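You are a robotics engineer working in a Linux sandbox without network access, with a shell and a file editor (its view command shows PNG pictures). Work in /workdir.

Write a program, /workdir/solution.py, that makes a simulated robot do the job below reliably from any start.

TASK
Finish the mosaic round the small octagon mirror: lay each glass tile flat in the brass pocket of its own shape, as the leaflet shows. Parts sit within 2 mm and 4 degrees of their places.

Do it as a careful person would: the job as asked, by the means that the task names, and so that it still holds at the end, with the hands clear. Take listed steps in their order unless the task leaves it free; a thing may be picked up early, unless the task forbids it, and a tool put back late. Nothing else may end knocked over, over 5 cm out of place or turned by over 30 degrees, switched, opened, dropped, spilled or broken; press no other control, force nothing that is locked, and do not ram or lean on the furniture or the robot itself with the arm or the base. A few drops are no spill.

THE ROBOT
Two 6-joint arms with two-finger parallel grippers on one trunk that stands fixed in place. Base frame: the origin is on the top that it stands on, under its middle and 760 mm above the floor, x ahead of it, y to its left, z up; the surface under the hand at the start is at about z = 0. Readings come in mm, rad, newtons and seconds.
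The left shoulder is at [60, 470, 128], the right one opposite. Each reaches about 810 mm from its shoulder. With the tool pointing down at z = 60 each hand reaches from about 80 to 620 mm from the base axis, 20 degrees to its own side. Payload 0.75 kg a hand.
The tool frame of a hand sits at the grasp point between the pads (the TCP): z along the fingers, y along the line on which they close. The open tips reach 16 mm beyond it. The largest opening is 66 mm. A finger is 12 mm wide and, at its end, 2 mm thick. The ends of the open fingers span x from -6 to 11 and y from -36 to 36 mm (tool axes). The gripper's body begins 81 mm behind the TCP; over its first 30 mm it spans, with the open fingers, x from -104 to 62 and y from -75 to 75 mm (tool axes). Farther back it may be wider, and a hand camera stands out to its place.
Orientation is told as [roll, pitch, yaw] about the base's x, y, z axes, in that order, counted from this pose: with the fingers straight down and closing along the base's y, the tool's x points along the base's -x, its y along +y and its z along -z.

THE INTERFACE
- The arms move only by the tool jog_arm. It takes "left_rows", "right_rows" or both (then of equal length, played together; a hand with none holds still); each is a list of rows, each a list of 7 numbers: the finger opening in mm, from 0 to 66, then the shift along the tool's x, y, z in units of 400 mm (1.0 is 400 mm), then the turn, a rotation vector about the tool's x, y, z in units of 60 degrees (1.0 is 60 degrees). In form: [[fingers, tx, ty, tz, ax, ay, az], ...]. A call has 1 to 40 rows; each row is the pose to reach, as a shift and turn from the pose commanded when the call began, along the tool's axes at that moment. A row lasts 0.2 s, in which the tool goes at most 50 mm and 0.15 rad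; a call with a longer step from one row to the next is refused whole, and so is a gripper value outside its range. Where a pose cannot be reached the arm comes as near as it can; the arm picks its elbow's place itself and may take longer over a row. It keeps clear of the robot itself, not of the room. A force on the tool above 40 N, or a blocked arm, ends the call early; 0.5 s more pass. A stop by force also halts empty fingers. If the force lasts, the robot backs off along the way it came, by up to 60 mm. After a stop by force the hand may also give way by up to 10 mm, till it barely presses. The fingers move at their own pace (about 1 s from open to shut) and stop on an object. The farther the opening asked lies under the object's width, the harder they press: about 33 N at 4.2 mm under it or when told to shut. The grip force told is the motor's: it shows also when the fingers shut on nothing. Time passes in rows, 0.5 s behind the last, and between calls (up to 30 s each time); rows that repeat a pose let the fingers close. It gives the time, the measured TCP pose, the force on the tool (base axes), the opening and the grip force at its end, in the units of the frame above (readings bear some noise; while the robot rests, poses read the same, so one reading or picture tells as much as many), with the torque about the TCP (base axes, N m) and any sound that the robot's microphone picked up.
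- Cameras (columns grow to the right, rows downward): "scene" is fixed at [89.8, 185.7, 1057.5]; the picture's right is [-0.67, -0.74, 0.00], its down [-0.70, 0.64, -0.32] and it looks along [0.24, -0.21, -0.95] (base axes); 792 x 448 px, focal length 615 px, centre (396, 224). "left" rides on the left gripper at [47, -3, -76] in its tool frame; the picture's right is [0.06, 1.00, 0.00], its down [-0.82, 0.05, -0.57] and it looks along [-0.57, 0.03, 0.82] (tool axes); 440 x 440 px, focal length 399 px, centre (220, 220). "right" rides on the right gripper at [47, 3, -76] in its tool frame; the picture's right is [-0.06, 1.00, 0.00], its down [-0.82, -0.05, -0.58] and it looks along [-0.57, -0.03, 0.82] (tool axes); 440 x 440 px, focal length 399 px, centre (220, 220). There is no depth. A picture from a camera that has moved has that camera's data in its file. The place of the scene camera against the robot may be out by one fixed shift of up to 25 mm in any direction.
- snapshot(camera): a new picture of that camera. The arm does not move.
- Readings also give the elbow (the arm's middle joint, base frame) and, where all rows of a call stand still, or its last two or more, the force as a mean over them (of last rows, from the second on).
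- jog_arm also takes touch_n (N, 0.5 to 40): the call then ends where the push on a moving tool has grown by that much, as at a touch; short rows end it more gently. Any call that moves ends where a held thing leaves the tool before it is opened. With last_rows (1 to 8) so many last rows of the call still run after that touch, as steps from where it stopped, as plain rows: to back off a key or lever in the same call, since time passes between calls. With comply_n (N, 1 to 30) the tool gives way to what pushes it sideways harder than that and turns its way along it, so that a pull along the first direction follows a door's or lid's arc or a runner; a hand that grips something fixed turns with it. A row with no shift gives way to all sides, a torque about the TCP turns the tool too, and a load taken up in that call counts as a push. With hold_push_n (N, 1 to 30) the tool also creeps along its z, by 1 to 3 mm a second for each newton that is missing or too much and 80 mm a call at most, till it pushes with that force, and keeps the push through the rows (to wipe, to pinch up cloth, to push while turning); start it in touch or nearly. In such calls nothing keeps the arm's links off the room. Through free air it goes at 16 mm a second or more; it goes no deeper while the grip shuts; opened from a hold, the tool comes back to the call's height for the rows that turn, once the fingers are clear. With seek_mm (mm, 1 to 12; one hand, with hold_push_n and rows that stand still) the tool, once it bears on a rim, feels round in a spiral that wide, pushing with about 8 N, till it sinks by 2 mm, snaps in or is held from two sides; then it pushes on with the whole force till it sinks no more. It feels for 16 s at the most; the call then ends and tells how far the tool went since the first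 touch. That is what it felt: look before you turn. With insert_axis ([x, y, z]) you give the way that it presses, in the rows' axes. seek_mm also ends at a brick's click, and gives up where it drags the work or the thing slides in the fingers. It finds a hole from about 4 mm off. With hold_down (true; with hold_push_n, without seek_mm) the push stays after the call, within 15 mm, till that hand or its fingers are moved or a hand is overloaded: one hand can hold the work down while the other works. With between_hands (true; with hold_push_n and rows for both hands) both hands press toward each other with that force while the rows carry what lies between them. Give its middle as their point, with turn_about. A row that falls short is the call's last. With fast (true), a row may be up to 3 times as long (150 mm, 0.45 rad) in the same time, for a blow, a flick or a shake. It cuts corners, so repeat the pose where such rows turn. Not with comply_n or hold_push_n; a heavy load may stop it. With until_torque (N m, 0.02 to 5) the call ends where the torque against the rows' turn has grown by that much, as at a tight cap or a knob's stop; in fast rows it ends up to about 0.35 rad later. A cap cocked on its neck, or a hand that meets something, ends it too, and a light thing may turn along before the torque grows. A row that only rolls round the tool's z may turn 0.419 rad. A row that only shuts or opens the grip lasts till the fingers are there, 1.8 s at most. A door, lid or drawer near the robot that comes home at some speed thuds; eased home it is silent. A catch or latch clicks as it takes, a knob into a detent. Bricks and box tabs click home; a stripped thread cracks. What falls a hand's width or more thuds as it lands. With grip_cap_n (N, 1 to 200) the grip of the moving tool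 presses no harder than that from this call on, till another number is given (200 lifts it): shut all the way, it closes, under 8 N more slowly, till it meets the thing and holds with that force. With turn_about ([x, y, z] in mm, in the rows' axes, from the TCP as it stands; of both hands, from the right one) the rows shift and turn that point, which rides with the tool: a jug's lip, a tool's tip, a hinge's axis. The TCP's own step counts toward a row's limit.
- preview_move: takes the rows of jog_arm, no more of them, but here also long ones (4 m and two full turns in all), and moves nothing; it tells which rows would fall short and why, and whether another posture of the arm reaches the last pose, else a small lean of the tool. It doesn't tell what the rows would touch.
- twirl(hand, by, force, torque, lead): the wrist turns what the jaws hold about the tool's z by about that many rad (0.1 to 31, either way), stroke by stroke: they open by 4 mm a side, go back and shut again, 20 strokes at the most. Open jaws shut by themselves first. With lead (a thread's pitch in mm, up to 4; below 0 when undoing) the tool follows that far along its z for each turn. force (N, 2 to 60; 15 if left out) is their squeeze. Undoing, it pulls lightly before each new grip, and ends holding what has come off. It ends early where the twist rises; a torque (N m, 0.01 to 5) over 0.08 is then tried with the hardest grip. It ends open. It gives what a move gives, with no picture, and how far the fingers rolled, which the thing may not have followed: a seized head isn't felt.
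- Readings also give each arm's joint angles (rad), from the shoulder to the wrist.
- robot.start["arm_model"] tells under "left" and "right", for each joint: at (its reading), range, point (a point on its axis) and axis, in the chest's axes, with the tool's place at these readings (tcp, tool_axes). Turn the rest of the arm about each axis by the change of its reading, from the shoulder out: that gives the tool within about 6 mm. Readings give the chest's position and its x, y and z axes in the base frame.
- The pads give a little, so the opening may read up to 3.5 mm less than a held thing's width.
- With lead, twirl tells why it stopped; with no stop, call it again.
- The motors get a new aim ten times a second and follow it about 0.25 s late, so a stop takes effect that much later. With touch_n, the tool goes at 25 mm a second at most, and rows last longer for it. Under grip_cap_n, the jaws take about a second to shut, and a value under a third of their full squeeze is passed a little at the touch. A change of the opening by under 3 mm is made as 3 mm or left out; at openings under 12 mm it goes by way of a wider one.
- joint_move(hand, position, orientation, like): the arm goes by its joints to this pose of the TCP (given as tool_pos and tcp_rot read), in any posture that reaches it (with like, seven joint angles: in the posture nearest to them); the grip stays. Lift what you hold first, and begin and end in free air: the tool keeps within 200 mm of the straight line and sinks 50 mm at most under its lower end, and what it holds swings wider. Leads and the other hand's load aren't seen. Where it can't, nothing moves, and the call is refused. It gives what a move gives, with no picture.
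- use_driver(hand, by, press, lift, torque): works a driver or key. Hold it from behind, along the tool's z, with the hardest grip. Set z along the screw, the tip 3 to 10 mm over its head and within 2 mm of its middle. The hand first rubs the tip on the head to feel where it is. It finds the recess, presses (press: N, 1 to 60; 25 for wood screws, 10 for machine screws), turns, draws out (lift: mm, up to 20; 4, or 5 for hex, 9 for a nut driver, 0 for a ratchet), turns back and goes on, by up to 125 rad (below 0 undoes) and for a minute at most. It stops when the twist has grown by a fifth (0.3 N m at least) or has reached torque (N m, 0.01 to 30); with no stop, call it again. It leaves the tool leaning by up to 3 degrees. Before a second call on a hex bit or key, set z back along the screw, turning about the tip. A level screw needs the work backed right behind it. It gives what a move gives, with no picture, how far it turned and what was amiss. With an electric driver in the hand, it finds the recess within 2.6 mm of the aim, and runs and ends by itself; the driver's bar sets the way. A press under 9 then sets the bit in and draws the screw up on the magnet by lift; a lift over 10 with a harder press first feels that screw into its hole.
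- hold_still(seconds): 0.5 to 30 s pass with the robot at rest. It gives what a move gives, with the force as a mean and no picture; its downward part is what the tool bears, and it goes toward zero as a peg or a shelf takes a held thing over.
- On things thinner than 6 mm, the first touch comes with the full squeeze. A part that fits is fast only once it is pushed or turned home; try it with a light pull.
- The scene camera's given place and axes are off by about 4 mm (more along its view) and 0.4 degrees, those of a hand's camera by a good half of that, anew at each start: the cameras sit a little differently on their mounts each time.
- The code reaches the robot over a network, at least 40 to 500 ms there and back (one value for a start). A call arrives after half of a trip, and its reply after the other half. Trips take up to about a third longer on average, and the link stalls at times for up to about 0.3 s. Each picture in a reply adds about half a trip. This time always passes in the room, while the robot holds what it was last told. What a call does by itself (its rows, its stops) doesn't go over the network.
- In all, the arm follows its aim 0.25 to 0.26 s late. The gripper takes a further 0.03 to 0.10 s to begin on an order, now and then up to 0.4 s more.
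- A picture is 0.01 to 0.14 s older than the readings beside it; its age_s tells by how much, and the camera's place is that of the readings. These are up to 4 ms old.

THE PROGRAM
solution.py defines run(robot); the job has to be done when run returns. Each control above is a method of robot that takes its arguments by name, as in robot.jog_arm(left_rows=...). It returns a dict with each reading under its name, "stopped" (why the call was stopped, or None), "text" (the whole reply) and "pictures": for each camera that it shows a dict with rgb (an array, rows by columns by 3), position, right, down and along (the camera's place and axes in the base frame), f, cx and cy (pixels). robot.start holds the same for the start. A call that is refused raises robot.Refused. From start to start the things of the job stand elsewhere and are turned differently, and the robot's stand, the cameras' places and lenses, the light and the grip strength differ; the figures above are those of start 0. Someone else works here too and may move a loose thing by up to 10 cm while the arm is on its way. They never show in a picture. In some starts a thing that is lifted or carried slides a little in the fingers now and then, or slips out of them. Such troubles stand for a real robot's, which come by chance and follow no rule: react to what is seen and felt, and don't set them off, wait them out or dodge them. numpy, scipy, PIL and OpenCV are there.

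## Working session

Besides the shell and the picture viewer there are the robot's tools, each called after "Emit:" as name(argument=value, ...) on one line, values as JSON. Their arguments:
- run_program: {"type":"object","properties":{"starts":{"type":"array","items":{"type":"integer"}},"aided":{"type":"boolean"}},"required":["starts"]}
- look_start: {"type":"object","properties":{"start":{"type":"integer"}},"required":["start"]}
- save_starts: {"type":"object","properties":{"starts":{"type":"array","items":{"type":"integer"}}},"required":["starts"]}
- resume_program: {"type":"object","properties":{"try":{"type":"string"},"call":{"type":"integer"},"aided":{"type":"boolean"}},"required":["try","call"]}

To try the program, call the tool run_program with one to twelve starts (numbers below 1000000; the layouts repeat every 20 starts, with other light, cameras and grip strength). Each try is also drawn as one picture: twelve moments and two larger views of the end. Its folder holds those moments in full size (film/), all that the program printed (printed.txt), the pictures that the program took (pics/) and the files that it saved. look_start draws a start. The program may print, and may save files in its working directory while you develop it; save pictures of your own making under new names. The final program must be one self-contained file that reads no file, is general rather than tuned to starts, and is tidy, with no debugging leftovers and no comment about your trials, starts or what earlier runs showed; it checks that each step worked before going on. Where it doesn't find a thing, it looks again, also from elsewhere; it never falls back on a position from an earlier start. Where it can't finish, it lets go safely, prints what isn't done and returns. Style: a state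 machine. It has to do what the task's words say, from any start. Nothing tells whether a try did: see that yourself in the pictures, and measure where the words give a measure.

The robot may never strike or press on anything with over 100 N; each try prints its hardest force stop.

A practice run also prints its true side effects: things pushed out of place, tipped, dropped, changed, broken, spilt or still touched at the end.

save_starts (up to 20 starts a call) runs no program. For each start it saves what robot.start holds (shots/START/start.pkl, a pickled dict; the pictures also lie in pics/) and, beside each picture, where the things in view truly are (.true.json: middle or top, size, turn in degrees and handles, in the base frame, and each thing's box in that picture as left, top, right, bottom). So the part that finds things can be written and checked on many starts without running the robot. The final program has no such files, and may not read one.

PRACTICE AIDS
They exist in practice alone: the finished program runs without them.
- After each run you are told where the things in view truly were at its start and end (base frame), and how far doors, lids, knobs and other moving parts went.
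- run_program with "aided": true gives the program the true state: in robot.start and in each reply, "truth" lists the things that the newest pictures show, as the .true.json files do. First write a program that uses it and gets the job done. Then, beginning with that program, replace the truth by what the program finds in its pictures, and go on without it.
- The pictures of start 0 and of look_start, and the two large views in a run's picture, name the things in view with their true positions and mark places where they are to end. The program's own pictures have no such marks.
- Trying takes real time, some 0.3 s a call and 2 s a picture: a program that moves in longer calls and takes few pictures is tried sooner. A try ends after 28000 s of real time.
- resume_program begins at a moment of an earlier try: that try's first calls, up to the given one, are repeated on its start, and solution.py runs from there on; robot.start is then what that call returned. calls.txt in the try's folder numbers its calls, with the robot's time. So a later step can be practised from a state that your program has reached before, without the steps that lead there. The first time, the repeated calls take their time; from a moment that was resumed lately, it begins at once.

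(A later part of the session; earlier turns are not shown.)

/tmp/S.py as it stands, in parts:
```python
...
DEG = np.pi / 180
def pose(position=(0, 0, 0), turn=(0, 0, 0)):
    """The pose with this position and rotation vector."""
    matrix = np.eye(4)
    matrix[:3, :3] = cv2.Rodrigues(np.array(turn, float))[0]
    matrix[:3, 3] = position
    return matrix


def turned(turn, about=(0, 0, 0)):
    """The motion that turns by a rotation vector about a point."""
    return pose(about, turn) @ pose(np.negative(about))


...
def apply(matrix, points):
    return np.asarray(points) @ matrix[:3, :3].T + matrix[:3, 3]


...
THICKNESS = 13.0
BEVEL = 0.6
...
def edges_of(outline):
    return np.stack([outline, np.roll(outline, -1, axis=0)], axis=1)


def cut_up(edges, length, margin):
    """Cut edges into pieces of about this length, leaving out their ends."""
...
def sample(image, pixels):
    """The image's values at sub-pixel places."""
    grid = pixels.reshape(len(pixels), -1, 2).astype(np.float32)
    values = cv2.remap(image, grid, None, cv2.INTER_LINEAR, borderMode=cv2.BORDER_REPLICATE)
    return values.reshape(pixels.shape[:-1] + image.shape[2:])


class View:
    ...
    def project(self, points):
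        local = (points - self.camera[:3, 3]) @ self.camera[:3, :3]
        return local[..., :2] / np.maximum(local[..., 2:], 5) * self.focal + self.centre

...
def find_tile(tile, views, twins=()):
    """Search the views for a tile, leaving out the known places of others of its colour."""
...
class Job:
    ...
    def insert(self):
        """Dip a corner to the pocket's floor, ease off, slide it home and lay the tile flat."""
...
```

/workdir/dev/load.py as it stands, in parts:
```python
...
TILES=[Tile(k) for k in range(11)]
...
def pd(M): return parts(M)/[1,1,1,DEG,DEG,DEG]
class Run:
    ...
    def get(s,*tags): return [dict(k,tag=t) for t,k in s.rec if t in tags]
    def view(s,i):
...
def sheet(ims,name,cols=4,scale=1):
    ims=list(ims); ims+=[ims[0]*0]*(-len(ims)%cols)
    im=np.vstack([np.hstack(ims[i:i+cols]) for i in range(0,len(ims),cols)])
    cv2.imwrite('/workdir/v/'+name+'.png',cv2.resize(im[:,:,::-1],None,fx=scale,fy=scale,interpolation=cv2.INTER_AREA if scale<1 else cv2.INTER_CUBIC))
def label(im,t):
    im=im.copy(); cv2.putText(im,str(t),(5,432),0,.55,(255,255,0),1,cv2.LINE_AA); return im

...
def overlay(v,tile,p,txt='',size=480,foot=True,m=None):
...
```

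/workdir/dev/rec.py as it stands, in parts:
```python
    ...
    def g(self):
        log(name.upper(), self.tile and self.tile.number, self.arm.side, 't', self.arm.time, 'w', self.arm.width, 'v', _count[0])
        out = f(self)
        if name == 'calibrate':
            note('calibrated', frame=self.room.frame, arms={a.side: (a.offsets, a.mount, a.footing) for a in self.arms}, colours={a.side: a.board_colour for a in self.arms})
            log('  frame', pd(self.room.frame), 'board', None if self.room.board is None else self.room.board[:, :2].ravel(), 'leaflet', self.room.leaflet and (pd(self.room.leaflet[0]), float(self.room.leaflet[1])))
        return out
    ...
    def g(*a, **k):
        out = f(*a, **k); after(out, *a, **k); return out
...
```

```bash
cd /workdir && cat src/e_room.py src/f_plan.py; cat dev/load.py; cat dev/rec.py; cat mk.sh; cat dev/ed.py
```

```text
# ---------------------------------------------------------------- room to move

# Points on the outside of the gripper's body and of its camera bracket.
GRIPPER = np.array([(x, side * y, z) for side in (-1, 1) for z in (-81, -120, -160) for x, y in
                    ((35, 75), (0, 75), (-35, 75), (-70, 30), (-106, 25), (62, 15), (48, 45))]
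                   + [(x, side * 60, -35) for side in (-1, 1) for x in (-15, 20)])
# Points on a finger from its tip to its root, with y counted from its pad.
FINGER_SKIN = np.array([np.add(tip, share * np.subtract(root, tip)) for tip, root in (
    ((-2, 0, 16), (-22, 0, -43)), ((3, 0, 16), (-2, 0, -40)), ((8, 0, 16), (18, 0, -35)),
    ((-2, 2, 16), (-22, 45, -50)), ((3, 2, 16), (-2, 35, -42)), ((8, 2, 16), (18, 26, -35)))
    for share in (0, 0.07, 0.15, 0.25, 0.4, 0.6, 1)])
LEAFLET_LEAN = 30 * DEG
MAP_CORNER = np.array([-50, -750])
MAP_SIZE = (1500, 850)
MAP_CELL = 5
HOME_AHEAD = 310.0
HEADROOM = 18.0


def cells(points):
    """Column and row of points in a map with one cell to the mm."""
    places = (points[..., :2] - MAP_CORNER).round()
    return places.clip(0, np.flip(MAP_SIZE) - 1).astype(np.int32)


def under(chart, points):
    """A map's values under these points."""
    column, row = np.moveaxis(cells(points), -1, 0)
    return chart[row, column]


def largest_patch(mask, radius):
    """The outline of the largest patch in a coarse map, without its narrow parts."""
    mask = cv2.morphologyEx(mask.astype(np.uint8), cv2.MORPH_OPEN, disc(radius))
    contours = cv2.findContours(mask, cv2.RETR_EXTERNAL, cv2.CHAIN_APPROX_NONE)[0]
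    contour = max(contours, key=cv2.contourArea, default=np.zeros((0, 1, 2)))
    return ((contour[:, 0] + 0.5) * MAP_CELL + MAP_CORNER).astype(np.float32)


def ground_plan(views):
    """The colours of the table as seen from above, in a coarse map; black where unseen."""
    rows, columns = np.indices(np.array(MAP_SIZE) // MAP_CELL)
    places = np.dstack([(np.dstack([columns, rows]) + 0.5) * MAP_CELL + MAP_CORNER,
                        np.full(rows.shape, BOARD_HEIGHT / 2)])
    total, weight = np.zeros(places.shape), np.full(rows.shape, 1e-30)
    for view in views:
        pixels = view.project(places)
        steepness = unit(view.camera[:3, 3] - places)[..., 2] ** 30 * view.shows(pixels)
        total += sample(cv2.blur(view.balanced(), (5, 5)), pixels) * steepness[..., None]
        weight += steepness
    return (total / weight[..., None]).astype(np.float32)


class Room:
    """Where the frame, the tiles, the board, the leaflet and the robot's posts are."""

    def __init__(self, arms, tiles):
        self.posts = [(np.zeros(2), 35.0)] + [(arm.shoulder[:2], 60.0) for arm in arms]
        self.tiles = tiles
        self.frame = None
        self.board = None
        self.leaflet = None
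        self.clutter = np.zeros(MAP_SIZE, np.uint8)

    def set_frame(self, place):
        self.frame = pose([*place[:2, 3], BOARD_HEIGHT + FRAME_HEIGHT], Z * yaw_of(place))
        for tile in self.tiles:
            if tile.seated:
                tile.pose = self.seat(tile)

    def seat(self, tile):
        return self.frame @ tile.seat

    def placings(self, without=None):
        return [(tile, tile.pose) for tile in self.tiles if tile.pose is not None and tile is not without]

    def map_out(self, views):
        """Tell board, leaflet and bare table apart by colour; false if the board is missing."""
        plan = ground_plan(views)
        _, saturation, value = cv2.split(cv2.cvtColor(plan, cv2.COLOR_RGB2HSV))
        red, green, blue = cv2.split(plan / (value[..., None] + 0.01))
        grey = (abs(red - green) < 0.06) & (saturation < 0.15) & (value > 0.4) & (value < 1.25)
        board = largest_patch(grey, 3)
        if len(board) < 200:
            return False
        self.board = np.c_[cv2.boxPoints(cv2.minAreaRect(board)), np.full(4, BOARD_HEIGHT)]
        wood = (red - green > 0.04) & (green > blue) & (saturation < 0.4) & (value > 0.55)
        other = cv2.medianBlur((~wood & ~grey).astype(np.uint8), 5)
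        self.clutter = cv2.fillPoly(cv2.resize(other, MAP_SIZE[::-1]), [cells(self.board)], 0)
        printed = other & ((blue - green > 0.02) | (green - red > 0.2)) & (value > 0.7)
        cv2.fillPoly(printed, [cells(self.board) // MAP_CELL], 0)
        paper = largest_patch(cv2.morphologyEx(cv2.medianBlur(printed, 3), cv2.MORPH_CLOSE, disc(3)), 1)
        if len(paper) > 100:
            back = max(unit(np.diff(edges_of(self.board), axis=1)[:, 0]), key=lambda way: way[0])
            axes = turned(Z * np.arctan2(back[1], back[0]))
            x, y = (paper @ axes[:2, :2]).T
            foot = np.percentile(x, 3) - MAP_CELL / 2
            span = y[x < foot + 80]
            self.leaflet = (axes @ pose([foot, (span.min() + span.max()) / 2, 0]),
                            np.ptp(span) / 2 + MAP_CELL)
        return True

    def heights(self, without=None):
        """A map of how high the known things stand, with a margin round them."""
        faces = [self.board, apply(self.frame, octagon(FRAME_APOTHEM)),
                 apply(self.frame @ pose(HANGER), octagon(8))]
        for tile, place in self.placings(without):
            faces += np.split(apply(place, tile.corners), 2)
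        heights = np.zeros(MAP_SIZE, np.float32)
        for face in sorted(faces, key=lambda face: face[:, 2].max()):
            cv2.fillPoly(heights, [cells(face)], face[:, 2].max())
        return cv2.dilate(heights, disc(2))

    def ceiling(self, without=None):
        """The height above which things can be carried anywhere."""
        tops = [apply(place, tile.top)[:, 2].max() for tile, place in self.placings(without)]
        return max([BOARD_HEIGHT + FRAME_HEIGHT + THICKNESS - POCKET_DEPTH, *tops]) + HEADROOM

    def clearance(self, tool):
        """The gap between the gripper's body and the nearest tall thing."""
        points = apply(tool, GRIPPER)
        gaps = [norm(points[:, :2] - foot, axis=1).min() - radius for foot, radius in self.posts]
        if self.leaflet is not None:
            foot, half_width = self.leaflet
            x, y, z = apply(inv(foot), points).T
            before = z * np.sin(LEAFLET_LEAN) - x * np.cos(LEAFLET_LEAN)
            gaps.append(np.maximum(before, abs(y) - half_width).min())
        return min(gaps)

    def strain(self, arm, tool):
        """How awkward a pose is for an arm; infinite if it is out of the question."""
        spare, gap = arm.spare(tool), self.clearance(tool)
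        if spare < 0.02 or gap < 12:
            return np.inf
        stretch = max(1.05 - arm.joints_for(tool)[2], 0)
        return (4 * max(0.4 - spare, 0) + 2 * stretch + max(40 - gap, 0) / 10
                + 3 * under(self.clutter, apply(tool, GRIPPER)).mean())

    def viewpoint(self, arm, point, distance, yaw=None, pitch=15 * DEG):
        """A free pose of the tool from which its camera sees a point between the fingers."""
        target = apply(arm.mount, unit(np.array([0, -0.12, 1])) * distance)
        twist = arm.joints[5]
        options = []
        for turn, lean, roll in itertools.product(range(0, 360, 15), (-15, 0, 15, 28), (-12, 0, 12)):
            tool = (pose(point, Z * turn * DEG) @ turned(np.array([roll, lean, 0]) * DEG)
                    @ DOWNWARD @ pose(-target))
            swing = arm.joints_for(tool)[5] - twist if yaw is None else 3 * wrapped(turn * DEG - yaw)
            options.append((0.2 * abs(swing) + abs(lean * DEG - pitch) + abs(roll) * DEG
                            + under(self.clutter, apply(tool, GRIPPER)).mean(), tool))
        for _, tool in sorted(options, key=lambda option: option[0]):
            if arm.spare(tool) > 0.1 and self.clearance(tool) > 30 and tool[2, 3] > 75:
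                return tool
        return None

    def route(self, arm, start, goal):
        """Poses along a way to a goal, drawn towards open space as far as is needed."""
        hub = np.array([HOME_AHEAD, 0.55 * arm.shoulder[1], 170])
        needed = min(self.clearance(start) - 3, self.clearance(goal) - 3, 25)
        spare = min(arm.spare(start), arm.spare(goal), 0.05) - 0.05
        for share in (0, 0.25, 0.5, 1):
            stops = [pose(share * (hub - end[:3, 3])) @ end for end in (start, goal) if share] + [goal]
            way = [tool for leg in zip([start] + stops, stops) for tool in arm.line(*leg)]
            if all(self.clearance(tool) > needed and arm.spare(tool) > spare for tool in way):
                break
        return way


# ---------------------------------------------------------------- planning

GRIP_DEPTH = 6.5
SLACK = 16.0
HOVER = 32.0
# Stages of an insertion: the tile's lean in degrees, and how far its leading corner is
# aimed beyond, beside and above its place.
OVER_RIM = (14, -3, 0, 15)
CORNER_IN = (14, -3, 0, -1)
HOMING = ((14, -3, 0, 0.3), (12.5, 3, 2.2, 0.3), (11, 3, -2.2, 0), (9.5, 2.8, 0, -0.7),
          (0, 2, 0, -1), (0, 0.5, 0, -0.7))


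@dataclass
class Grasp:
    """A way to pick a tile up; hold is the tile's pose in the tool's axes."""
    cost: float
    arm: Arm
    tool: np.ndarray
    hold: np.ndarray
    width: float
    opening: float


def hand_points(tool, opening):
    finger = FINGER_SKIN + Y * opening / 2
    return apply(tool, np.concatenate([finger, finger * (1, -1, 1), GRIPPER]))


def hand_gap(heights, tool, opening):
    """How far the hand stays above what lies under it."""
    points = hand_points(tool, opening)
    return (points[:, 2] - under(heights, points)).min()


def ways_to_hold(tile):
    """Costs, holds and widths: upright, deep, central, forgiving and in view is best."""
    for grip, flip, pitch, depth in itertools.product(
            tile.grips, (0, np.pi), np.arange(-40, 41, 10) * DEG, (GRIP_DEPTH, 4.5)):
        sink = depth - 2.5 * abs(pitch)
        tips = grip.site @ turned(Z * flip) @ pose([-sink / 2 * np.tan(pitch), 0, -sink], Y * pitch)
        hold = inv(tips @ DOWNWARD @ pose(-FINGERTIPS))
        cost = (5 * abs(pitch) + 2 * (GRIP_DEPTH - depth) + norm(grip.site[:2, 3]) / 6
                + 18 / grip.leeway + apply(hold, tile.top)[:, 0].max() / 30)
        if grip.width + RELEASE < OPEN:
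            yield cost, hold, grip.width


def laying_cost(room, heights, arm, place, hold, width):
    """How awkward it is to lay a held tile down at a place."""
    tool = place @ inv(hold)
    cost = max(room.strain(arm, tool), room.strain(arm, raised(tool, HOVER)))
    if cost == np.inf or hand_gap(heights, tool, width + RELEASE) < -1.5:
        return np.inf
    return cost + 8 * (hand_gap(heights, tool, width) < -1.5)


def plan_grasp(room, arms, tile):
    """The best grasp, if possible one with which the tile can go straight into its pocket."""
    heights = room.heights(without=tile)
    options = []
    for arm, (cost, hold, width) in itertools.product(arms, ways_to_hold(tile)):
        cost += min(laying_cost(room, heights, arm, room.seat(tile), hold, width), 12)
        for roll in (0, -7 * DEG, 7 * DEG):
            tool = tile.pose @ inv(hold) @ turned(X * roll, FINGERTIPS)
            strain = max(room.strain(arm, tool), room.strain(arm, raised(tool, 45)))
            for opening in (min(width + SLACK, OPEN), width + RELEASE):
                if strain < np.inf and (gap := hand_gap(heights, tool, opening)) > -2.5:
                    options.append(Grasp(cost + strain + 40 * abs(roll) - (opening - width) / 4
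                                         + 3 * max(0.5 - gap, 0), arm, tool, hold, width, opening))
    return min(options, key=lambda grasp: grasp.cost, default=None)


def leaning(tile, way, lean, beyond, beside, above):
    """A tile's pose in its seat's axes when it leans on the corner that points this way."""
    corner = tile.top[(tile.top @ way).argmax()] - Z * THICKNESS
    across = np.cross(Z, way)
    return pose(way * beyond + across * beside + Z * above) @ turned(across * lean * DEG, corner)


def plan_insertion(room, arm, tile, hold):
    """The way, in the seat's axes, of the corner that is best put into the pocket first."""
    seat = room.seat(tile)
    points = tile.pieces[:, 0]
    normals = unit(np.cross(tile.pieces[:, 1] - points, Z))
    neighbours = [unit((other.seat - tile.seat)[:3, 3]) for other in room.tiles
                  if other.seated and (other.number - tile.number + 1) % len(room.tiles) in (0, 2)]

    def cost(way):
        play = (normals @ way)[points @ way > (points @ way).max() - 22].min()
        tools = [seat @ leaning(tile, way, *stage) @ inv(hold) for stage in (OVER_RIM, CORNER_IN)]
        return (min(max(room.strain(arm, tool) for tool in tools), 50) + 12 * abs(play - 0.55)
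                + sum(max(-way @ neighbour, 0) for neighbour in neighbours)
                + sum(3 * (way @ other > 0.7) for other in tile.ways))

    return min(map(heading, np.arange(0, 360, 5) * DEG), key=cost)


def plan_relay(room, arms, arm, tile, hold):
    """A free, level place to put a held tile down, from which it can be taken to its pocket."""
    heights = room.heights(without=tile)
    onward = sorted(((cost + laying_cost(room, heights, other, room.seat(tile), *way), other, way)
                     for other in arms for cost, *way in ways_to_hold(tile)), key=lambda way: way[0])[:4]
    footprint = np.array([heading(angle) * radius for angle in np.arange(0, 360, 15) * DEG
                          for radius in np.linspace(0, norm(tile.top, axis=1).max() + 10, 5)])
    options = []
    for spot in np.array(list(itertools.product(range(90, 500, 15), range(-240, 241, 30), [0]))):
        ground = under(heights, spot + footprint)
        if np.ptp(ground) > 1 or ground.max() > BOARD_HEIGHT or under(room.clutter, spot + footprint).any():
            continue
        for yaw in np.arange(0, 360, 20) * DEG:
            place = pose(spot + Z * (ground.max() + THICKNESS), Z * yaw)
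            if (first := laying_cost(room, heights, arm, place, hold, arm.width)) < np.inf:
                second = min(cost + laying_cost(room, heights, other, place, *way) for cost, other, way in onward)
                options.append((first + min(second, 50), place))
    return min(options, key=lambda option: option[0], default=(None, None))[1]


import sys,glob,pickle,re,types,os
import numpy as np, cv2
np.set_printoptions(precision=2,suppress=True,linewidth=200)
S=types.ModuleType('S'); sys.modules['S']=S
src=''.join(open(f).read() for f in sorted(glob.glob('/workdir/src/*.py')))
open('/tmp/S.py','w').write(src)
exec(compile(src,'/tmp/S.py','exec'),S.__dict__)
from S import *
TILES=[Tile(k) for k in range(11)]
def which(t):
    for tile in TILES:
        if t['name'].startswith(tile.colour+' glass') and abs(np.array(t['size'][:2])-np.ptp(tile.top,axis=0)[1::-1]).max()<1.5: return tile.number
def tpose(t):
    tile=TILES[which(t)]
    return pose([*t['centre'][:2],t['foot_top_z'][1] if t['tilt']==0 else t['centre'][2]+6.5],Z*(t['yaw']+90)*DEG)@pose(-(tile.top.max(0)+tile.top.min(0))/2)
def fpose(t): return pose([*t['centre'][:2],27.5],Z*(t['yaw']+90)*DEG)@pose([-8,0,0])
def pd(M): return parts(M)/[1,1,1,DEG,DEG,DEG]
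class Run:
    def __init__(s,name):
        s.name=name; s.dir='/workdir/runs/'+name; s.rec=pickle.load(open(s.dir+'/rec.pkl','rb'))
        class R: start=s.rec[0][1]['start']
        s.arms={h:Arm(R,h) for h in ('left','right')}
        s.files=sorted([f for f in glob.glob(s.dir+'/pics/*.png') if not os.path.basename(f).startswith('000_')],key=lambda f:int(os.path.basename(f).split('_')[0]))
        s.meta=s.get('view'); s.cal=(s.get('calibrated') or [None])[0]
        if s.cal and 'colours' in s.cal:
            for a in s.arms.values(): a.board_colour=s.cal['colours'][a.side]
        elif s.cal:
            vs=[s.view(e['index']) for e in s.get('cal')]
            for a in s.arms.values(): a.board_colour=board_colour([v for v in vs if v.arm is a],s.cal['frame'])
    def get(s,*tags): return [dict(k,tag=t) for t,k in s.rec if t in tags]
    def view(s,i):
        m=s.meta[i]; a=s.arms[m['side']]
        a.offsets,a.mount,a.footing=(*s.cal['arms'][m['side']],np.eye(4))[:3] if s.cal else (np.zeros(6),a.told_mount,np.eye(4))
        a.told=camera_pose(m['picture'])@inv(a.told_mount); a.width=m['width']
        assert m['side'] in s.files[i]
        v=View(a,dict(m['picture'],rgb=cv2.imread(s.files[i])[:,:,::-1])); v.index=i; v.truth=m['truth']
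        v.tiles={which(t):t for t in (m['truth'] or []) if 'glass tile' in t['name']}
        v.frame=next((fpose(t) for t in (m['truth'] or []) if 'octagon' in t['name']),None)
        return v
def sheet(ims,name,cols=4,scale=1):
    ims=list(ims); ims+=[ims[0]*0]*(-len(ims)%cols)
    im=np.vstack([np.hstack(ims[i:i+cols]) for i in range(0,len(ims),cols)])
    cv2.imwrite('/workdir/v/'+name+'.png',cv2.resize(im[:,:,::-1],None,fx=scale,fy=scale,interpolation=cv2.INTER_AREA if scale<1 else cv2.INTER_CUBIC))
def label(im,t):
    im=im.copy(); cv2.putText(im,str(t),(5,432),0,.55,(255,255,0),1,cv2.LINE_AA); return im

GOOD=['005_start%d'%n for n in (22,23,25,26,32,39)]
def gauge(r):
    if not hasattr(r,'g'): r.g=r.cal['frame']@inv(r.view(r.get('cal')[0]['index']).frame)
    return r.g
def overlay(v,tile,p,txt='',size=480,foot=True,m=None):
    px=v.project(apply(p,tile.corners)); lo,hi=px.min(0)-18,px.max(0)+18; c=(lo+hi)/2; s=size/(hi-lo).max()
    M=np.array([[s,0,size/2-s*c[0]],[0,s,size/2-s*c[1]]]); im=cv2.warpAffine(v.rgb,M,(size,size),flags=cv2.INTER_CUBIC)
    f=lambda q:(q@M[:,:2].T+M[:,2]).round().astype(int)
    e=Appearance(v,tile.colour).match(tile,p,2.5,foot)
    if e:
        m=e[0]
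        for q,w,mi in zip(f(v.project(apply(p,m.points))),m.weights,m.misses(p)): cv2.circle(im,tuple(map(int,q)),2,(0,255,255) if abs(mi)<1.2 and w>.1 else (255,0,0),-1)
    cv2.putText(im,str(txt),(5,size-8),0,.55,(255,255,0),1,cv2.LINE_AA); return im


# ---- practice-only recording
import sys, pickle, time, traceback
REC = []
LOG = open('log.txt', 'w')
np.set_printoptions(precision=1, suppress=True, linewidth=200)
def log(*a):
    print(*[round(float(x), 2) if isinstance(x, (float, np.floating)) else x for x in a], file=LOG, flush=True)
def pd(M): return None if M is None else parts(M) / [1, 1, 1, DEG, DEG, DEG]
def note(tag, **kw):
    REC.append((tag, kw))
_look = Arm.look
_count = [0]
def _rec_look(self):
    reply = {}
    snap = self.robot.snapshot
    class P:
        Refused = self.robot.Refused
        def snapshot(_, **kw):
            reply.update(snap(**kw)); return reply
    real = self.robot; self.robot = P()
    try: view = _look(self)
    finally: self.robot = real
    view.index = _count[0]; _count[0] += 1; view.truth = reply.get('truth')
    note('view', index=view.index, side=self.side, picture={k: v for k, v in reply['pictures'][self.side].items() if k != 'rgb'},
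         width=self.width, truth=view.truth, offsets=self.offsets.copy(), mount=self.mount.copy(), footing=self.footing.copy())
    return view
Arm.look = _rec_look
_follow = Arm.follow
def _rec_follow(self, poses, learning=0.0):
    q0 = self.joints
    _follow(self, poses, learning)
    if {sys._getframe(1).f_code.co_name, sys._getframe(2).f_code.co_name} & {'insert', 'align', 'grasp'}: log('  miss', (self.tool - poses[-1])[:3, 3], self.force)
    note('follow', side=self.side, goal=poses[-1], tool=self.tool, q0=q0, qg=self.joints_for(poses[-1]), q=self.joints, n=len(poses), learning=learning, trim=self.trim.copy(), aim=self.inverse(self.aim), before=self.joints_for(poses[-2]) if len(poses) > 1 else q0, known=self.aim_known, caller=sys._getframe(1).f_code.co_name, force=self.force)
Arm.follow = _rec_follow
_read = Arm.read
def _rec_read(self, reply):
    _read(self, reply); self.force = reply[self.side + '_contact_force']; self.time = reply['time']
    odd = {k: v for k, v in reply.items() if not any(s in k for s in ('tool_pos', 'tcp_rot', 'force', 'moment', 'grip_width', 'joint angles', 'elbow', 'chest', 'allow a turn')) and k not in ('text', 'time', 'truth', 'pictures', 'arm_model') and v}
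    if odd: log('   odd', reply['time'], odd)
Arm.read = _rec_read
def _truth(tile, views):
    for v in views[::-1]:
        for t in v.truth or []:
            if t['name'].startswith(tile.colour + ' glass') and abs(np.array(t['size'][:2]) - np.ptp(tile.top, axis=0)[1::-1]).max() < 1.5:
                return t['centre'], t['yaw'], t['tilt']
def _wrap_state(name):
    f = getattr(Job, name)
    def g(self):
        log(name.upper(), self.tile and self.tile.number, self.arm.side, 't', self.arm.time, 'w', self.arm.width, 'v', _count[0])
        out = f(self)
        if name == 'calibrate':
            note('calibrated', frame=self.room.frame, arms={a.side: (a.offsets, a.mount, a.footing) for a in self.arms}, colours={a.side: a.board_colour for a in self.arms})
            log('  frame', pd(self.room.frame), 'board', None if self.room.board is None else self.room.board[:, :2].ravel(), 'leaflet', self.room.leaflet and (pd(self.room.leaflet[0]), float(self.room.leaflet[1])))
        return out
    setattr(Job, name, g)
for _s in State: _wrap_state(_s.name.lower())
def _wrap(name, after):
    f = globals()[name]
    def g(*a, **k):
        out = f(*a, **k); after(out, *a, **k); return out
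    globals()[name] = g
def _a(out, tile, views, *rest):
    log('  find', tile.number, out.share, pd(out.pose), _truth(tile, views)); note('find', k=tile.number, views=[v.index for v in views], pose=out.pose, share=out.share, prior=tile.pose)
_wrap('find_tile', _a)
def _a(out, tile, view, hold):
    log('  hand', out.share, pd(pose(-FINGERTIPS) @ out.pose @ inv(hold) @ pose(FINGERTIPS)), 'w', view.width, 'F', view.arm.force, 'off', pd(inv(JOB[0].room.seat(tile)) @ view.tool @ out.pose))
    note('hand', k=tile.number, index=view.index, hold=hold, pose=out.pose, share=out.share)
_wrap('fit_in_hand', _a)
def _a(out, tile, views, seat):
    if sys._getframe(2).f_code.co_name != 'is_seated': return
    log('  pocket', tile.number, out, _truth(tile, views))
    note('pocket', k=tile.number, views=[v.index for v in views], seat=seat, share=out, truth=_truth(tile, views))
_wrap('flatness', _a)
def _a(out, views, guess, sigmas, reaches, placings=()):
    if sigmas[0] < 10:
        log('  frame', pd(inv(guess) @ out[0])[[0, 1, 5]], int(out[1]), out[2]); note('frame', views=[v.index for v in views], guess=guess, out=out, placings=[(t.number, p) for t, p in placings])
_wrap('fit_frame', _a)
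_wrap('plan_grasp', lambda g, *a: log('  plan', *((g.cost, g.arm.side, pd(g.tool @ DOWNWARD), 'pitch', tilt_of(g.hold) / DEG, 'w', g.width, g.opening) if g else [None])))
_wrap('plan_insertion', lambda w, *a: log('  way', np.arctan2(w[1], w[0]) / DEG))
_wrap('plan_relay', lambda p, *a: log('  relay', pd(p)))
_wrap('calibrate', lambda o, arms, s: log('  cal', o[1], len(s)))
_wrap('fit_tile', lambda o, tile, seen, guess, *a: sys._getframe(2).f_code.co_name == 'grasp' and log('  there', o.share, pd(inv(guess) @ o.pose)))
JOB = []
_init = Job.__init__
def _job_init(self, robot): JOB.append(self); _init(self, robot)
Job.__init__ = _job_init
_run = run
def run(robot):
    note('start', start={k: ({c: {a: b for a, b in p.items() if a != 'rgb'} for c, p in v.items()} if k == 'pictures' else v) for k, v in robot.start.items()})
    try: _run(robot)
    except Exception: print(traceback.format_exc())
    pickle.dump(REC, open('rec.pkl', 'wb'))
    print('cpu', round(time.process_time()))
#!/bin/bash
cd /workdir; cat src/*.py "$@" > solution.py; python -c "import ast;ast.parse(open('solution.py').read())"
def sub(path, old, new):
    path={'a':'src/a_base.py','b':'src/b_arm.py','c':'src/c_view.py','d':'src/d_tiles.py','e':'src/e_room.py','f':'src/f_plan.py','g':'src/g_job.py'}.get(path,path)
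    s=open('/workdir/'+path).read()
    if isinstance(old,tuple):
        i=s.index(old[0]); j=s.index(old[1],i) if old[1] else len(s); s=s[:i]+new+s[j:]
    else:
        assert s.count(old)>=1,(path,old); s=s.replace(old,new)
    open('/workdir/'+path,'w').write(s)
```

```bash
cd /workdir && cat > /tmp/a.py <<'E'
import sys; sys.path.insert(0,'dev')
from load import *
r=Run('014_start70')
fs=[f for f in r.get('find') if f['k']==4 and f['views'][0]>=123]
ims=[]
for i in (123,124,128,129,130,131,132,138):
    v=r.view(i); ims.append(label(v.rgb,i))
sheet(ims,'s70',4,0.9)
ims=[]
p=fs[2]['pose']
for i in (123,124,128,129,130,131,132,138):
    v=r.view(i); ims.append(overlay(v,TILES[4],p,i,400))
sheet(ims,'s70b',4,1)
print([ (a.side,a.board_colour) for a in r.arms.values()])
E
python /tmp/a.py | head
```

```text
[('left', array([178., 161., 129.])), ('right', array([170., 160., 128.]))]
```

View /workdir/v/s70.png

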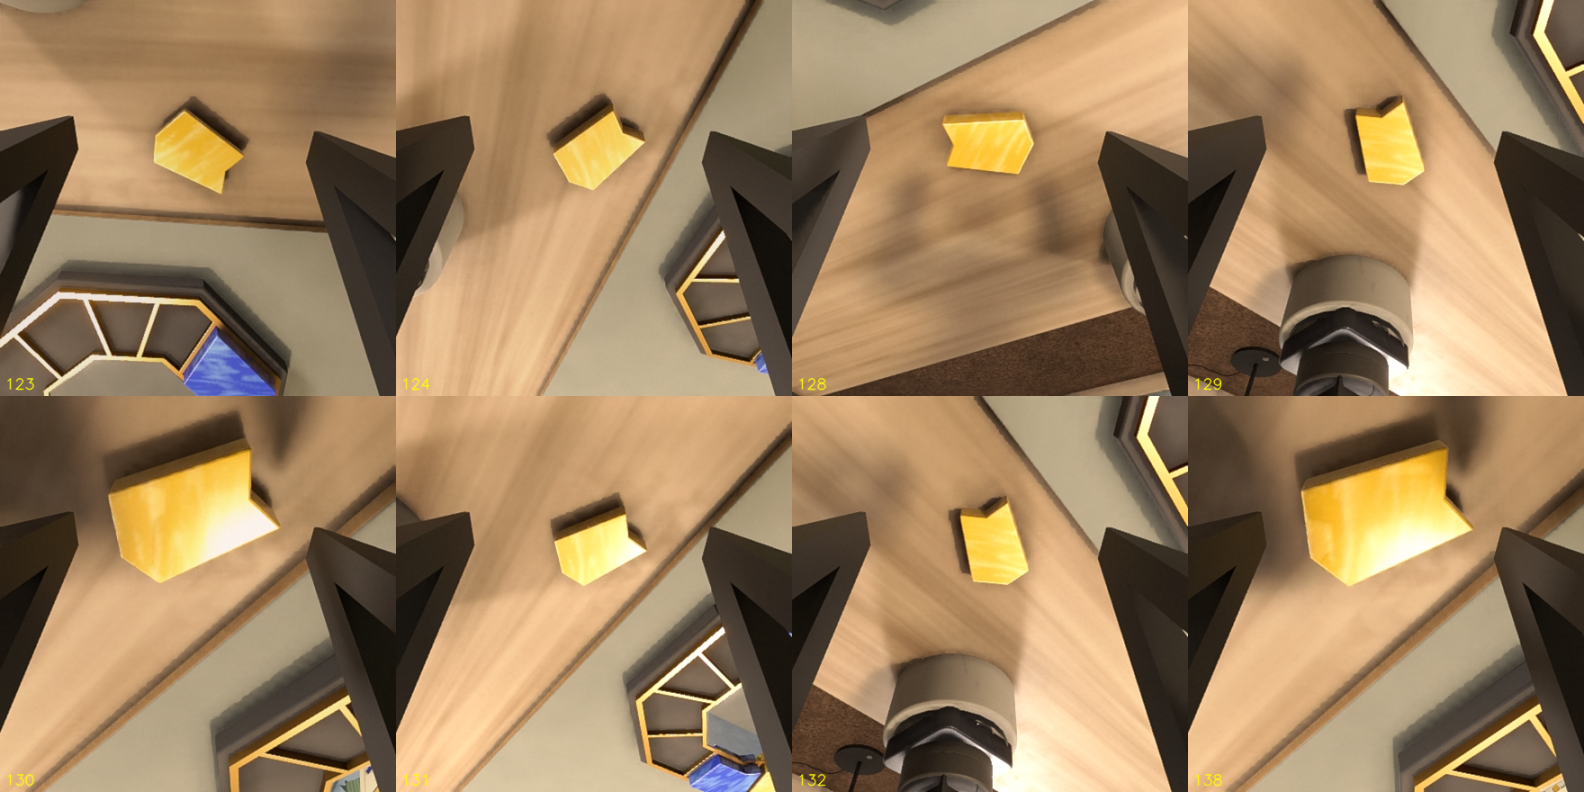

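View /workdir/v/s70b.png

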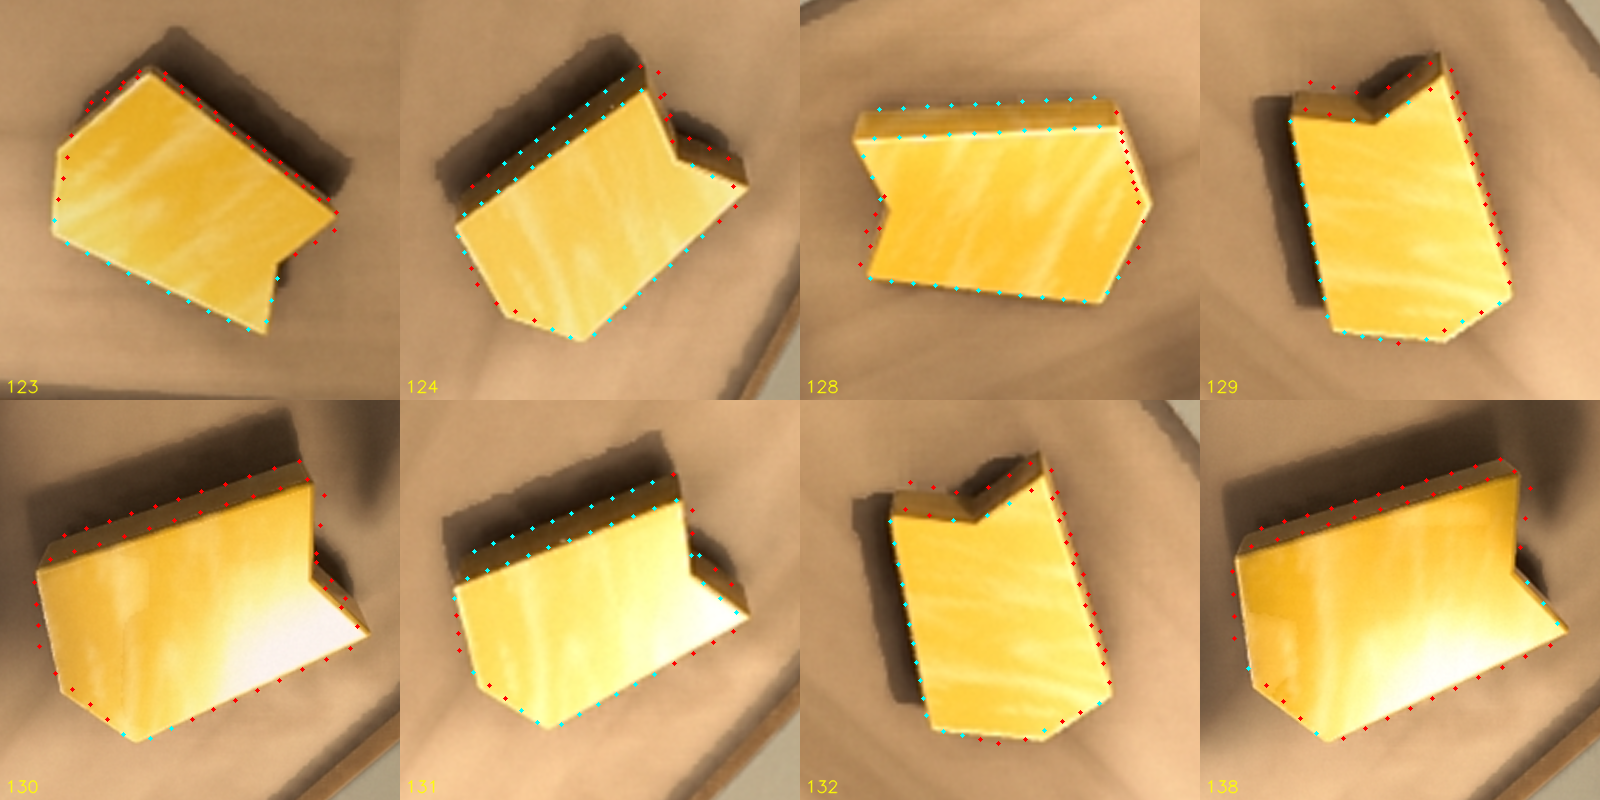

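```bash
cd /workdir && cat > /tmp/a.py <<'E'
import sys,copy; sys.path.insert(0,'dev')
from load import *
r=Run('014_start70')
t=TILES[4]; m=copy.copy(t)
m.top=(t.top*(1,-1,1))[::-1]; m.corners=np.concatenate([m.top,m.top-Z*THICKNESS]); m.pieces=cut_up(edges_of(m.top-Z*BEVEL),4.0,1.0)
for f in r.get('find'):
    if f['k']==4 and f['views'][0]>=106:
        vs=[r.view(i) for i in f['views']]
        a=find_tile(t,vs); b=find_tile(m,vs)
        print(f['views'],round(a.share,2),round(b.share,2), None if b.pose is None else pd(b.pose))
E
python /tmp/a.py | head -20; ls runs/014_start70; grep -n "yellow" runs/014_start70/*.txt | head
```

```text
[106, 107] 0.95 0.72 [ 471.82 -225.02   21.92    0.11    2.25  179.96]
[109, 110] 0.0 0.0 None
[111, 112, 113] 0.97 0.82 [ 412.53 -149.13   23.65   -0.73    2.19  178.91]
[114, 115] 0.96 0.81 [ 412.81 -148.84   22.39   -0.97    1.49  179.45]
[118, 119] 0.82 0.96 [ 400.22  -93.22   22.02   -0.3     1.57 -132.49]
[123, 124] 0.69 0.88 [120.09  88.49  12.87   1.16   1.11  42.09]
[125, 126, 127] 0.82 0.95 [119.62  88.8   13.63  -0.28  -1.25  42.17]
[128, 129] 0.77 0.93 [119.7   88.54  13.47  -0.01  -0.3   42.25]
[131, 132] 0.65 0.88 [119.96  88.55  13.37   1.83   0.53  42.43]
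[133, 134, 135] 0.89 0.95 [119.97  87.65   9.84  -4.93  -4.31  41.84]
[136, 137] 0.68 0.89 [120.05  88.34  12.71   1.31   0.82  42.15]
calls.txt
film
film.png
log.txt
pics
printed.txt
rec.pkl
solution.py
runs/014_start70/printed.txt:2:Not laid: yellow tile 5.
```

```bash
cd /workdir && ls runs | tr '\n' ' '; echo; for f in runs/*/log.txt; do n=$(grep -c "left the tool" $f); [ $n -gt 0 ] && { echo "$f $n"; grep -A4 "left the tool" $f | grep find | cut -c1-130; }; done | head -70
```

```text
005_start22 005_start23 005_start25 005_start26 005_start32 005_start39 006_start40 006_start46 007_start41 007_start45 007_start46 007_start52 008_start40 009_start41 009_start43 009_start59 010_start41 010_start46 010_start59 011_start46 011_start59 012_start60 012_start62 012_start64 012_start65 013_start60 013_start64 014_start67 014_start68 014_start69 014_start70 
runs/006_start46/log.txt 3
  find 1 0.88 [240.7 -96.8  21.9  -0.    0.3 -33. ] ([250.0, -102.0, 16.0], -123.0, 0)
  find 6 0.96 [463.9 -36.6  22.4  -0.8   0.8 -59.8] ([469.0, -40.0, 16.0], -150.0, 0)
  find 10 0.59 [ 285.8   60.6   43.2   -6.8    1.2 -106.9] ([293.0, 66.0, 38.0], -23.0, 171)
runs/007_start45/log.txt 1
  find 6 0.93 [ 427.4 -202.6   28.9    4.9   14.3  -51.4] ([432.0, -197.0, 23.0], -141.0, 14)
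runs/007_start46/log.txt 1
  find 10 0.92 [342.6 -86.4  30.5 -19.8   2.4 -44.4] ([344.0, -86.0, 24.0], -136.0, 20)
runs/007_start52/log.txt 1
  find 5 0.96 [370.2 279.8  21.9   1.6  -0.7 173.5] ([364.0, 284.0, 16.0], 83.0, 0)
runs/009_start43/log.txt 1
  find 3 0.95 [310.  289.9  22.1   0.4   1.6  -0.5] ([308.0, 291.0, 16.0], -90.0, 0)
runs/009_start59/log.txt 2
  find 9 0.91 [147.6  64.8  13.6   0.9   0.3 -44.1] ([150.0, 61.0, 7.0], -134.0, 0)
  find 4 0.81 [ 548.5 -229.1   13.4   -0.7    3.2 -108.7] ([549.0, -234.0, 7.0], 161.0, 0)
runs/010_start46/log.txt 1
  find 8 0.97 [ 276.2 -102.8   22.4   -0.5   -0.1   36.9] ([281.0, -99.0, 16.0], -53.0, 0)
runs/010_start59/log.txt 2
  find 10 0.95 [ 311.6 -400.1   21.8    1.9    0.4  112.1] ([312.0, -404.0, 16.0], 22.0, 0)
  find 2 0.92 [363.1 310.4  22.7   1.8  -0.9 104.3] ([368.0, 309.0, 16.0], 14.0, 0)
runs/011_start46/log.txt 1
  find 5 0.86 [227.1  58.1  38.8   1.4   4.8  -1.7] ([235.0, 58.0, 32.0], -92.0, 6)
runs/011_start59/log.txt 1
  find 9 0.94 [391.3 -68.   39.5  -6.4  -5.3   3.1] ([397.0, -72.0, 34.0], -87.0, 8)
runs/012_start64/log.txt 1
  find 1 0.88 [247.  -76.8  35.3  40.8  -5.4 -72.7] None
runs/014_start70/log.txt 1
  find 4 0.82 [400.5 -93.1  22.2  -2.5   0.6 -95.4] None
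```

```bash
cd /workdir && cat > /tmp/a.py <<'E'
import sys,copy; sys.path.insert(0,'dev')
from load import *
res={k:[] for k in range(11)}
for n in ('014_start67','014_start68','014_start69','012_start60','012_start62','012_start65'):
    r=Run(n)
    for f in r.get('find'):
        if len(f['views'])==2 and f['share']>0.7:
            t=TILES[f['k']]; m=copy.copy(t)
            m.top=(t.top*(1,-1,1))[::-1]; m.corners=np.concatenate([m.top,m.top-Z*THICKNESS]); m.pieces=cut_up(edges_of(m.top-Z*BEVEL),4.0,1.0)
            vs=[r.view(i) for i in f['views']]
            b=find_tile(m,vs)
            res[f['k']].append('%.2f/%.2f'%(f['share'],b.share))
for k in res: print(k,TILES[k].colour,*res[k])
for t in TILES: print(t.number,[(round(g.width,1),g.leeway,pd(g.site)[[0,1,5]].round().tolist()) for g in t.grips], np.degrees(np.arctan2(*np.diff(edges_of(t.top),axis=1)[:,0,1::-1].T)).round(), norm(np.diff(edges_of(t.top),axis=1)[:,0],axis=1).round())
E
python /tmp/a.py | head -40
```

```text
0 purple 0.91/0.70 0.97/0.68 0.94/0.68 0.91/0.61 0.93/0.65 0.94/0.72 0.94/0.69
1 white 0.94/0.45 0.96/0.54 0.84/0.50 0.95/0.58 0.93/0.45 0.97/0.48 0.95/0.53
2 green 0.94/0.78 0.96/0.83 0.90/0.66 0.93/0.80 0.94/0.76 0.92/0.73
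3 blue 0.93/0.59 0.95/0.48 0.93/0.62 0.92/0.53 0.97/0.60 0.93/0.48
4 yellow 0.90/0.68 0.97/0.82 0.96/0.71 0.83/0.84 0.93/0.83 0.95/0.79 0.97/0.82
5 purple 0.90/0.88 0.93/0.84 0.91/0.83 0.83/0.81 0.92/0.91 0.97/0.86
6 teal 0.95/0.64 0.93/0.68 0.97/0.66 0.95/0.61 0.98/0.64 0.97/0.65 0.92/0.55
7 green 0.97/0.92 0.93/0.88 0.97/0.96 0.93/0.92 0.85/0.79 0.89/0.89
8 blue 0.93/0.55 0.95/0.51 0.87/0.52 0.95/0.63 0.96/0.53 0.95/0.54 0.95/0.49
9 yellow 0.91/0.88 0.94/0.93 0.95/0.86 0.92/0.86 0.91/0.88 0.82/0.78 0.96/0.95 0.95/0.89 0.93/0.81 0.93/0.92 0.89/0.84 0.95/0.90
10 teal 0.94/0.66 0.93/0.73 0.97/0.63 0.94/0.70 0.94/0.62 0.91/0.65
0 [(np.float64(57.2), np.float64(4.5), [-3.0, 2.0, -90.0]), (np.float64(42.6), np.float64(4.25), [-9.0, 10.0, -45.0]), (np.float64(52.2), np.float64(4.75), [2.0, -7.0, -45.0])] [  90.  135. -150.  -45.  -90.   21.] [14. 27. 44. 21. 14. 46.]
1 [(np.float64(48.0), np.float64(4.75), [-8.0, 2.0, -45.0]), (np.float64(42.6), 6, [6.0, -8.0, -45.0]), (np.float64(42.6), np.float64(3.5), [-26.0, 7.0, 0.0]), (np.float64(59.1), np.float64(4.5), [-0.0, -2.0, 0.0])] [135. 180. -90.   0. -45.  30.] [52. 25. 43.  8. 23. 44.]
2 [(np.float64(42.6), 6, [0.0, -1.0, 0.0])] [180. -79.   0.  90.] [31. 43. 24. 43.]
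3 [(np.float64(42.6), 6, [-2.0, -4.0, 45.0]), (np.float64(48.7), np.float64(4.75), [13.0, 7.0, 45.0])] [ 180. -135.  -25.   45.    0.  101.] [18. 63. 45. 29.  9. 43.]
4 [(np.float64(53.1), np.float64(4.75), [1.0, -3.0, 45.0]), (np.float64(52.8), np.float64(4.75), [4.0, 4.0, 90.0])] [-135.  -90.  -14.   90.   45.  155.] [16. 22. 44. 15. 14. 45.]
5 [(np.float64(42.6), 6, [3.0, -0.0, 90.0])] [-90.  19.  90. 166.] [40. 45. 15. 44.]
6 [(np.float64(42.6), 6, [6.0, -5.0, 135.0]), (np.float64(49.2), np.float64(4.5), [-5.0, 10.0, 135.0])] [ -90.  -45.   38.  135.   90. -161.] [13. 42. 43. 29.  9. 45.]
7 [(np.float64(52.6), np.float64(4.5), [4.0, 1.0, 135.0]), (np.float64(42.6), 6, [-15.0, 12.0, 135.0]), (np.float64(42.6), 6, [20.0, -2.0, 180.0]), (np.float64(53.2), np.float64(4.75), [-2.0, 3.0, 180.0])] [ -45.   -0.   96.  180.  135. -142.] [38. 36. 43. 14. 15. 43.]
8 [(np.float64(51.4), np.float64(4.75), [12.0, 4.0, 180.0]), (np.float64(42.6), 6, [-8.0, -0.0, 180.0])] [   0.   45.  115. -135. -180.  -84.] [43. 14. 45. 12. 30. 43.]
9 [(np.float64(42.6), 6, [-2.0, 2.0, -135.0])] [  45.  153. -135.  -65.] [48. 45. 18. 45.]
10 [(np.float64(42.6), 6, [-2.0, 2.0, -90.0]), (np.float64(48.6), np.float64(4.75), [-5.0, -16.0, -90.0])] [  45.   90. -159.  -90. -135.  -27.] [13. 65. 46. 30.  8. 45.]
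```

```bash
cd /workdir && cat > /tmp/a.py <<'E'
import sys,copy; sys.path.insert(0,'dev')
from load import *
def rect(v,p,z=0):
    g=(np.arange(140)-70)*0.5
    pts=g[None,:,None]*X-g[:,None,None]*Y+Z*z
    return sample(v.rgb,v.project(apply(p,pts)))
ims=[]
for n in ('014_start67','014_start68','012_start60'):
    r=Run(n); seen={}
    for f in r.get('find'):
        if len(f['views'])==2 and f['share']>0.7: seen.setdefault(f['k'],f)
    for j in (0,1):
        ims+=[rect(r.view(seen[k]['views'][j]),seen[k]['pose']) for k in range(11)]
r=Run('014_start70')
P=lambda x,y,z,a:pose([x,y,z],Z*a*DEG)
F=turned(X*np.pi)
row=[rect(r.view(i),P(413.2,-148.9,21.9,-141.9)) for i in (114,115,116)]+[rect(r.view(i),P(400.22,-93.22,22,-132.5)@F) for i in (118,119,120)]+[rect(r.view(i),P(119.7,88.5,13.4,42.2)@F) for i in (123,124,128,129,130)]
sheet(ims+row,'tex',11,1)
E
python /tmp/a.py | head
```

```text
(no output)
```

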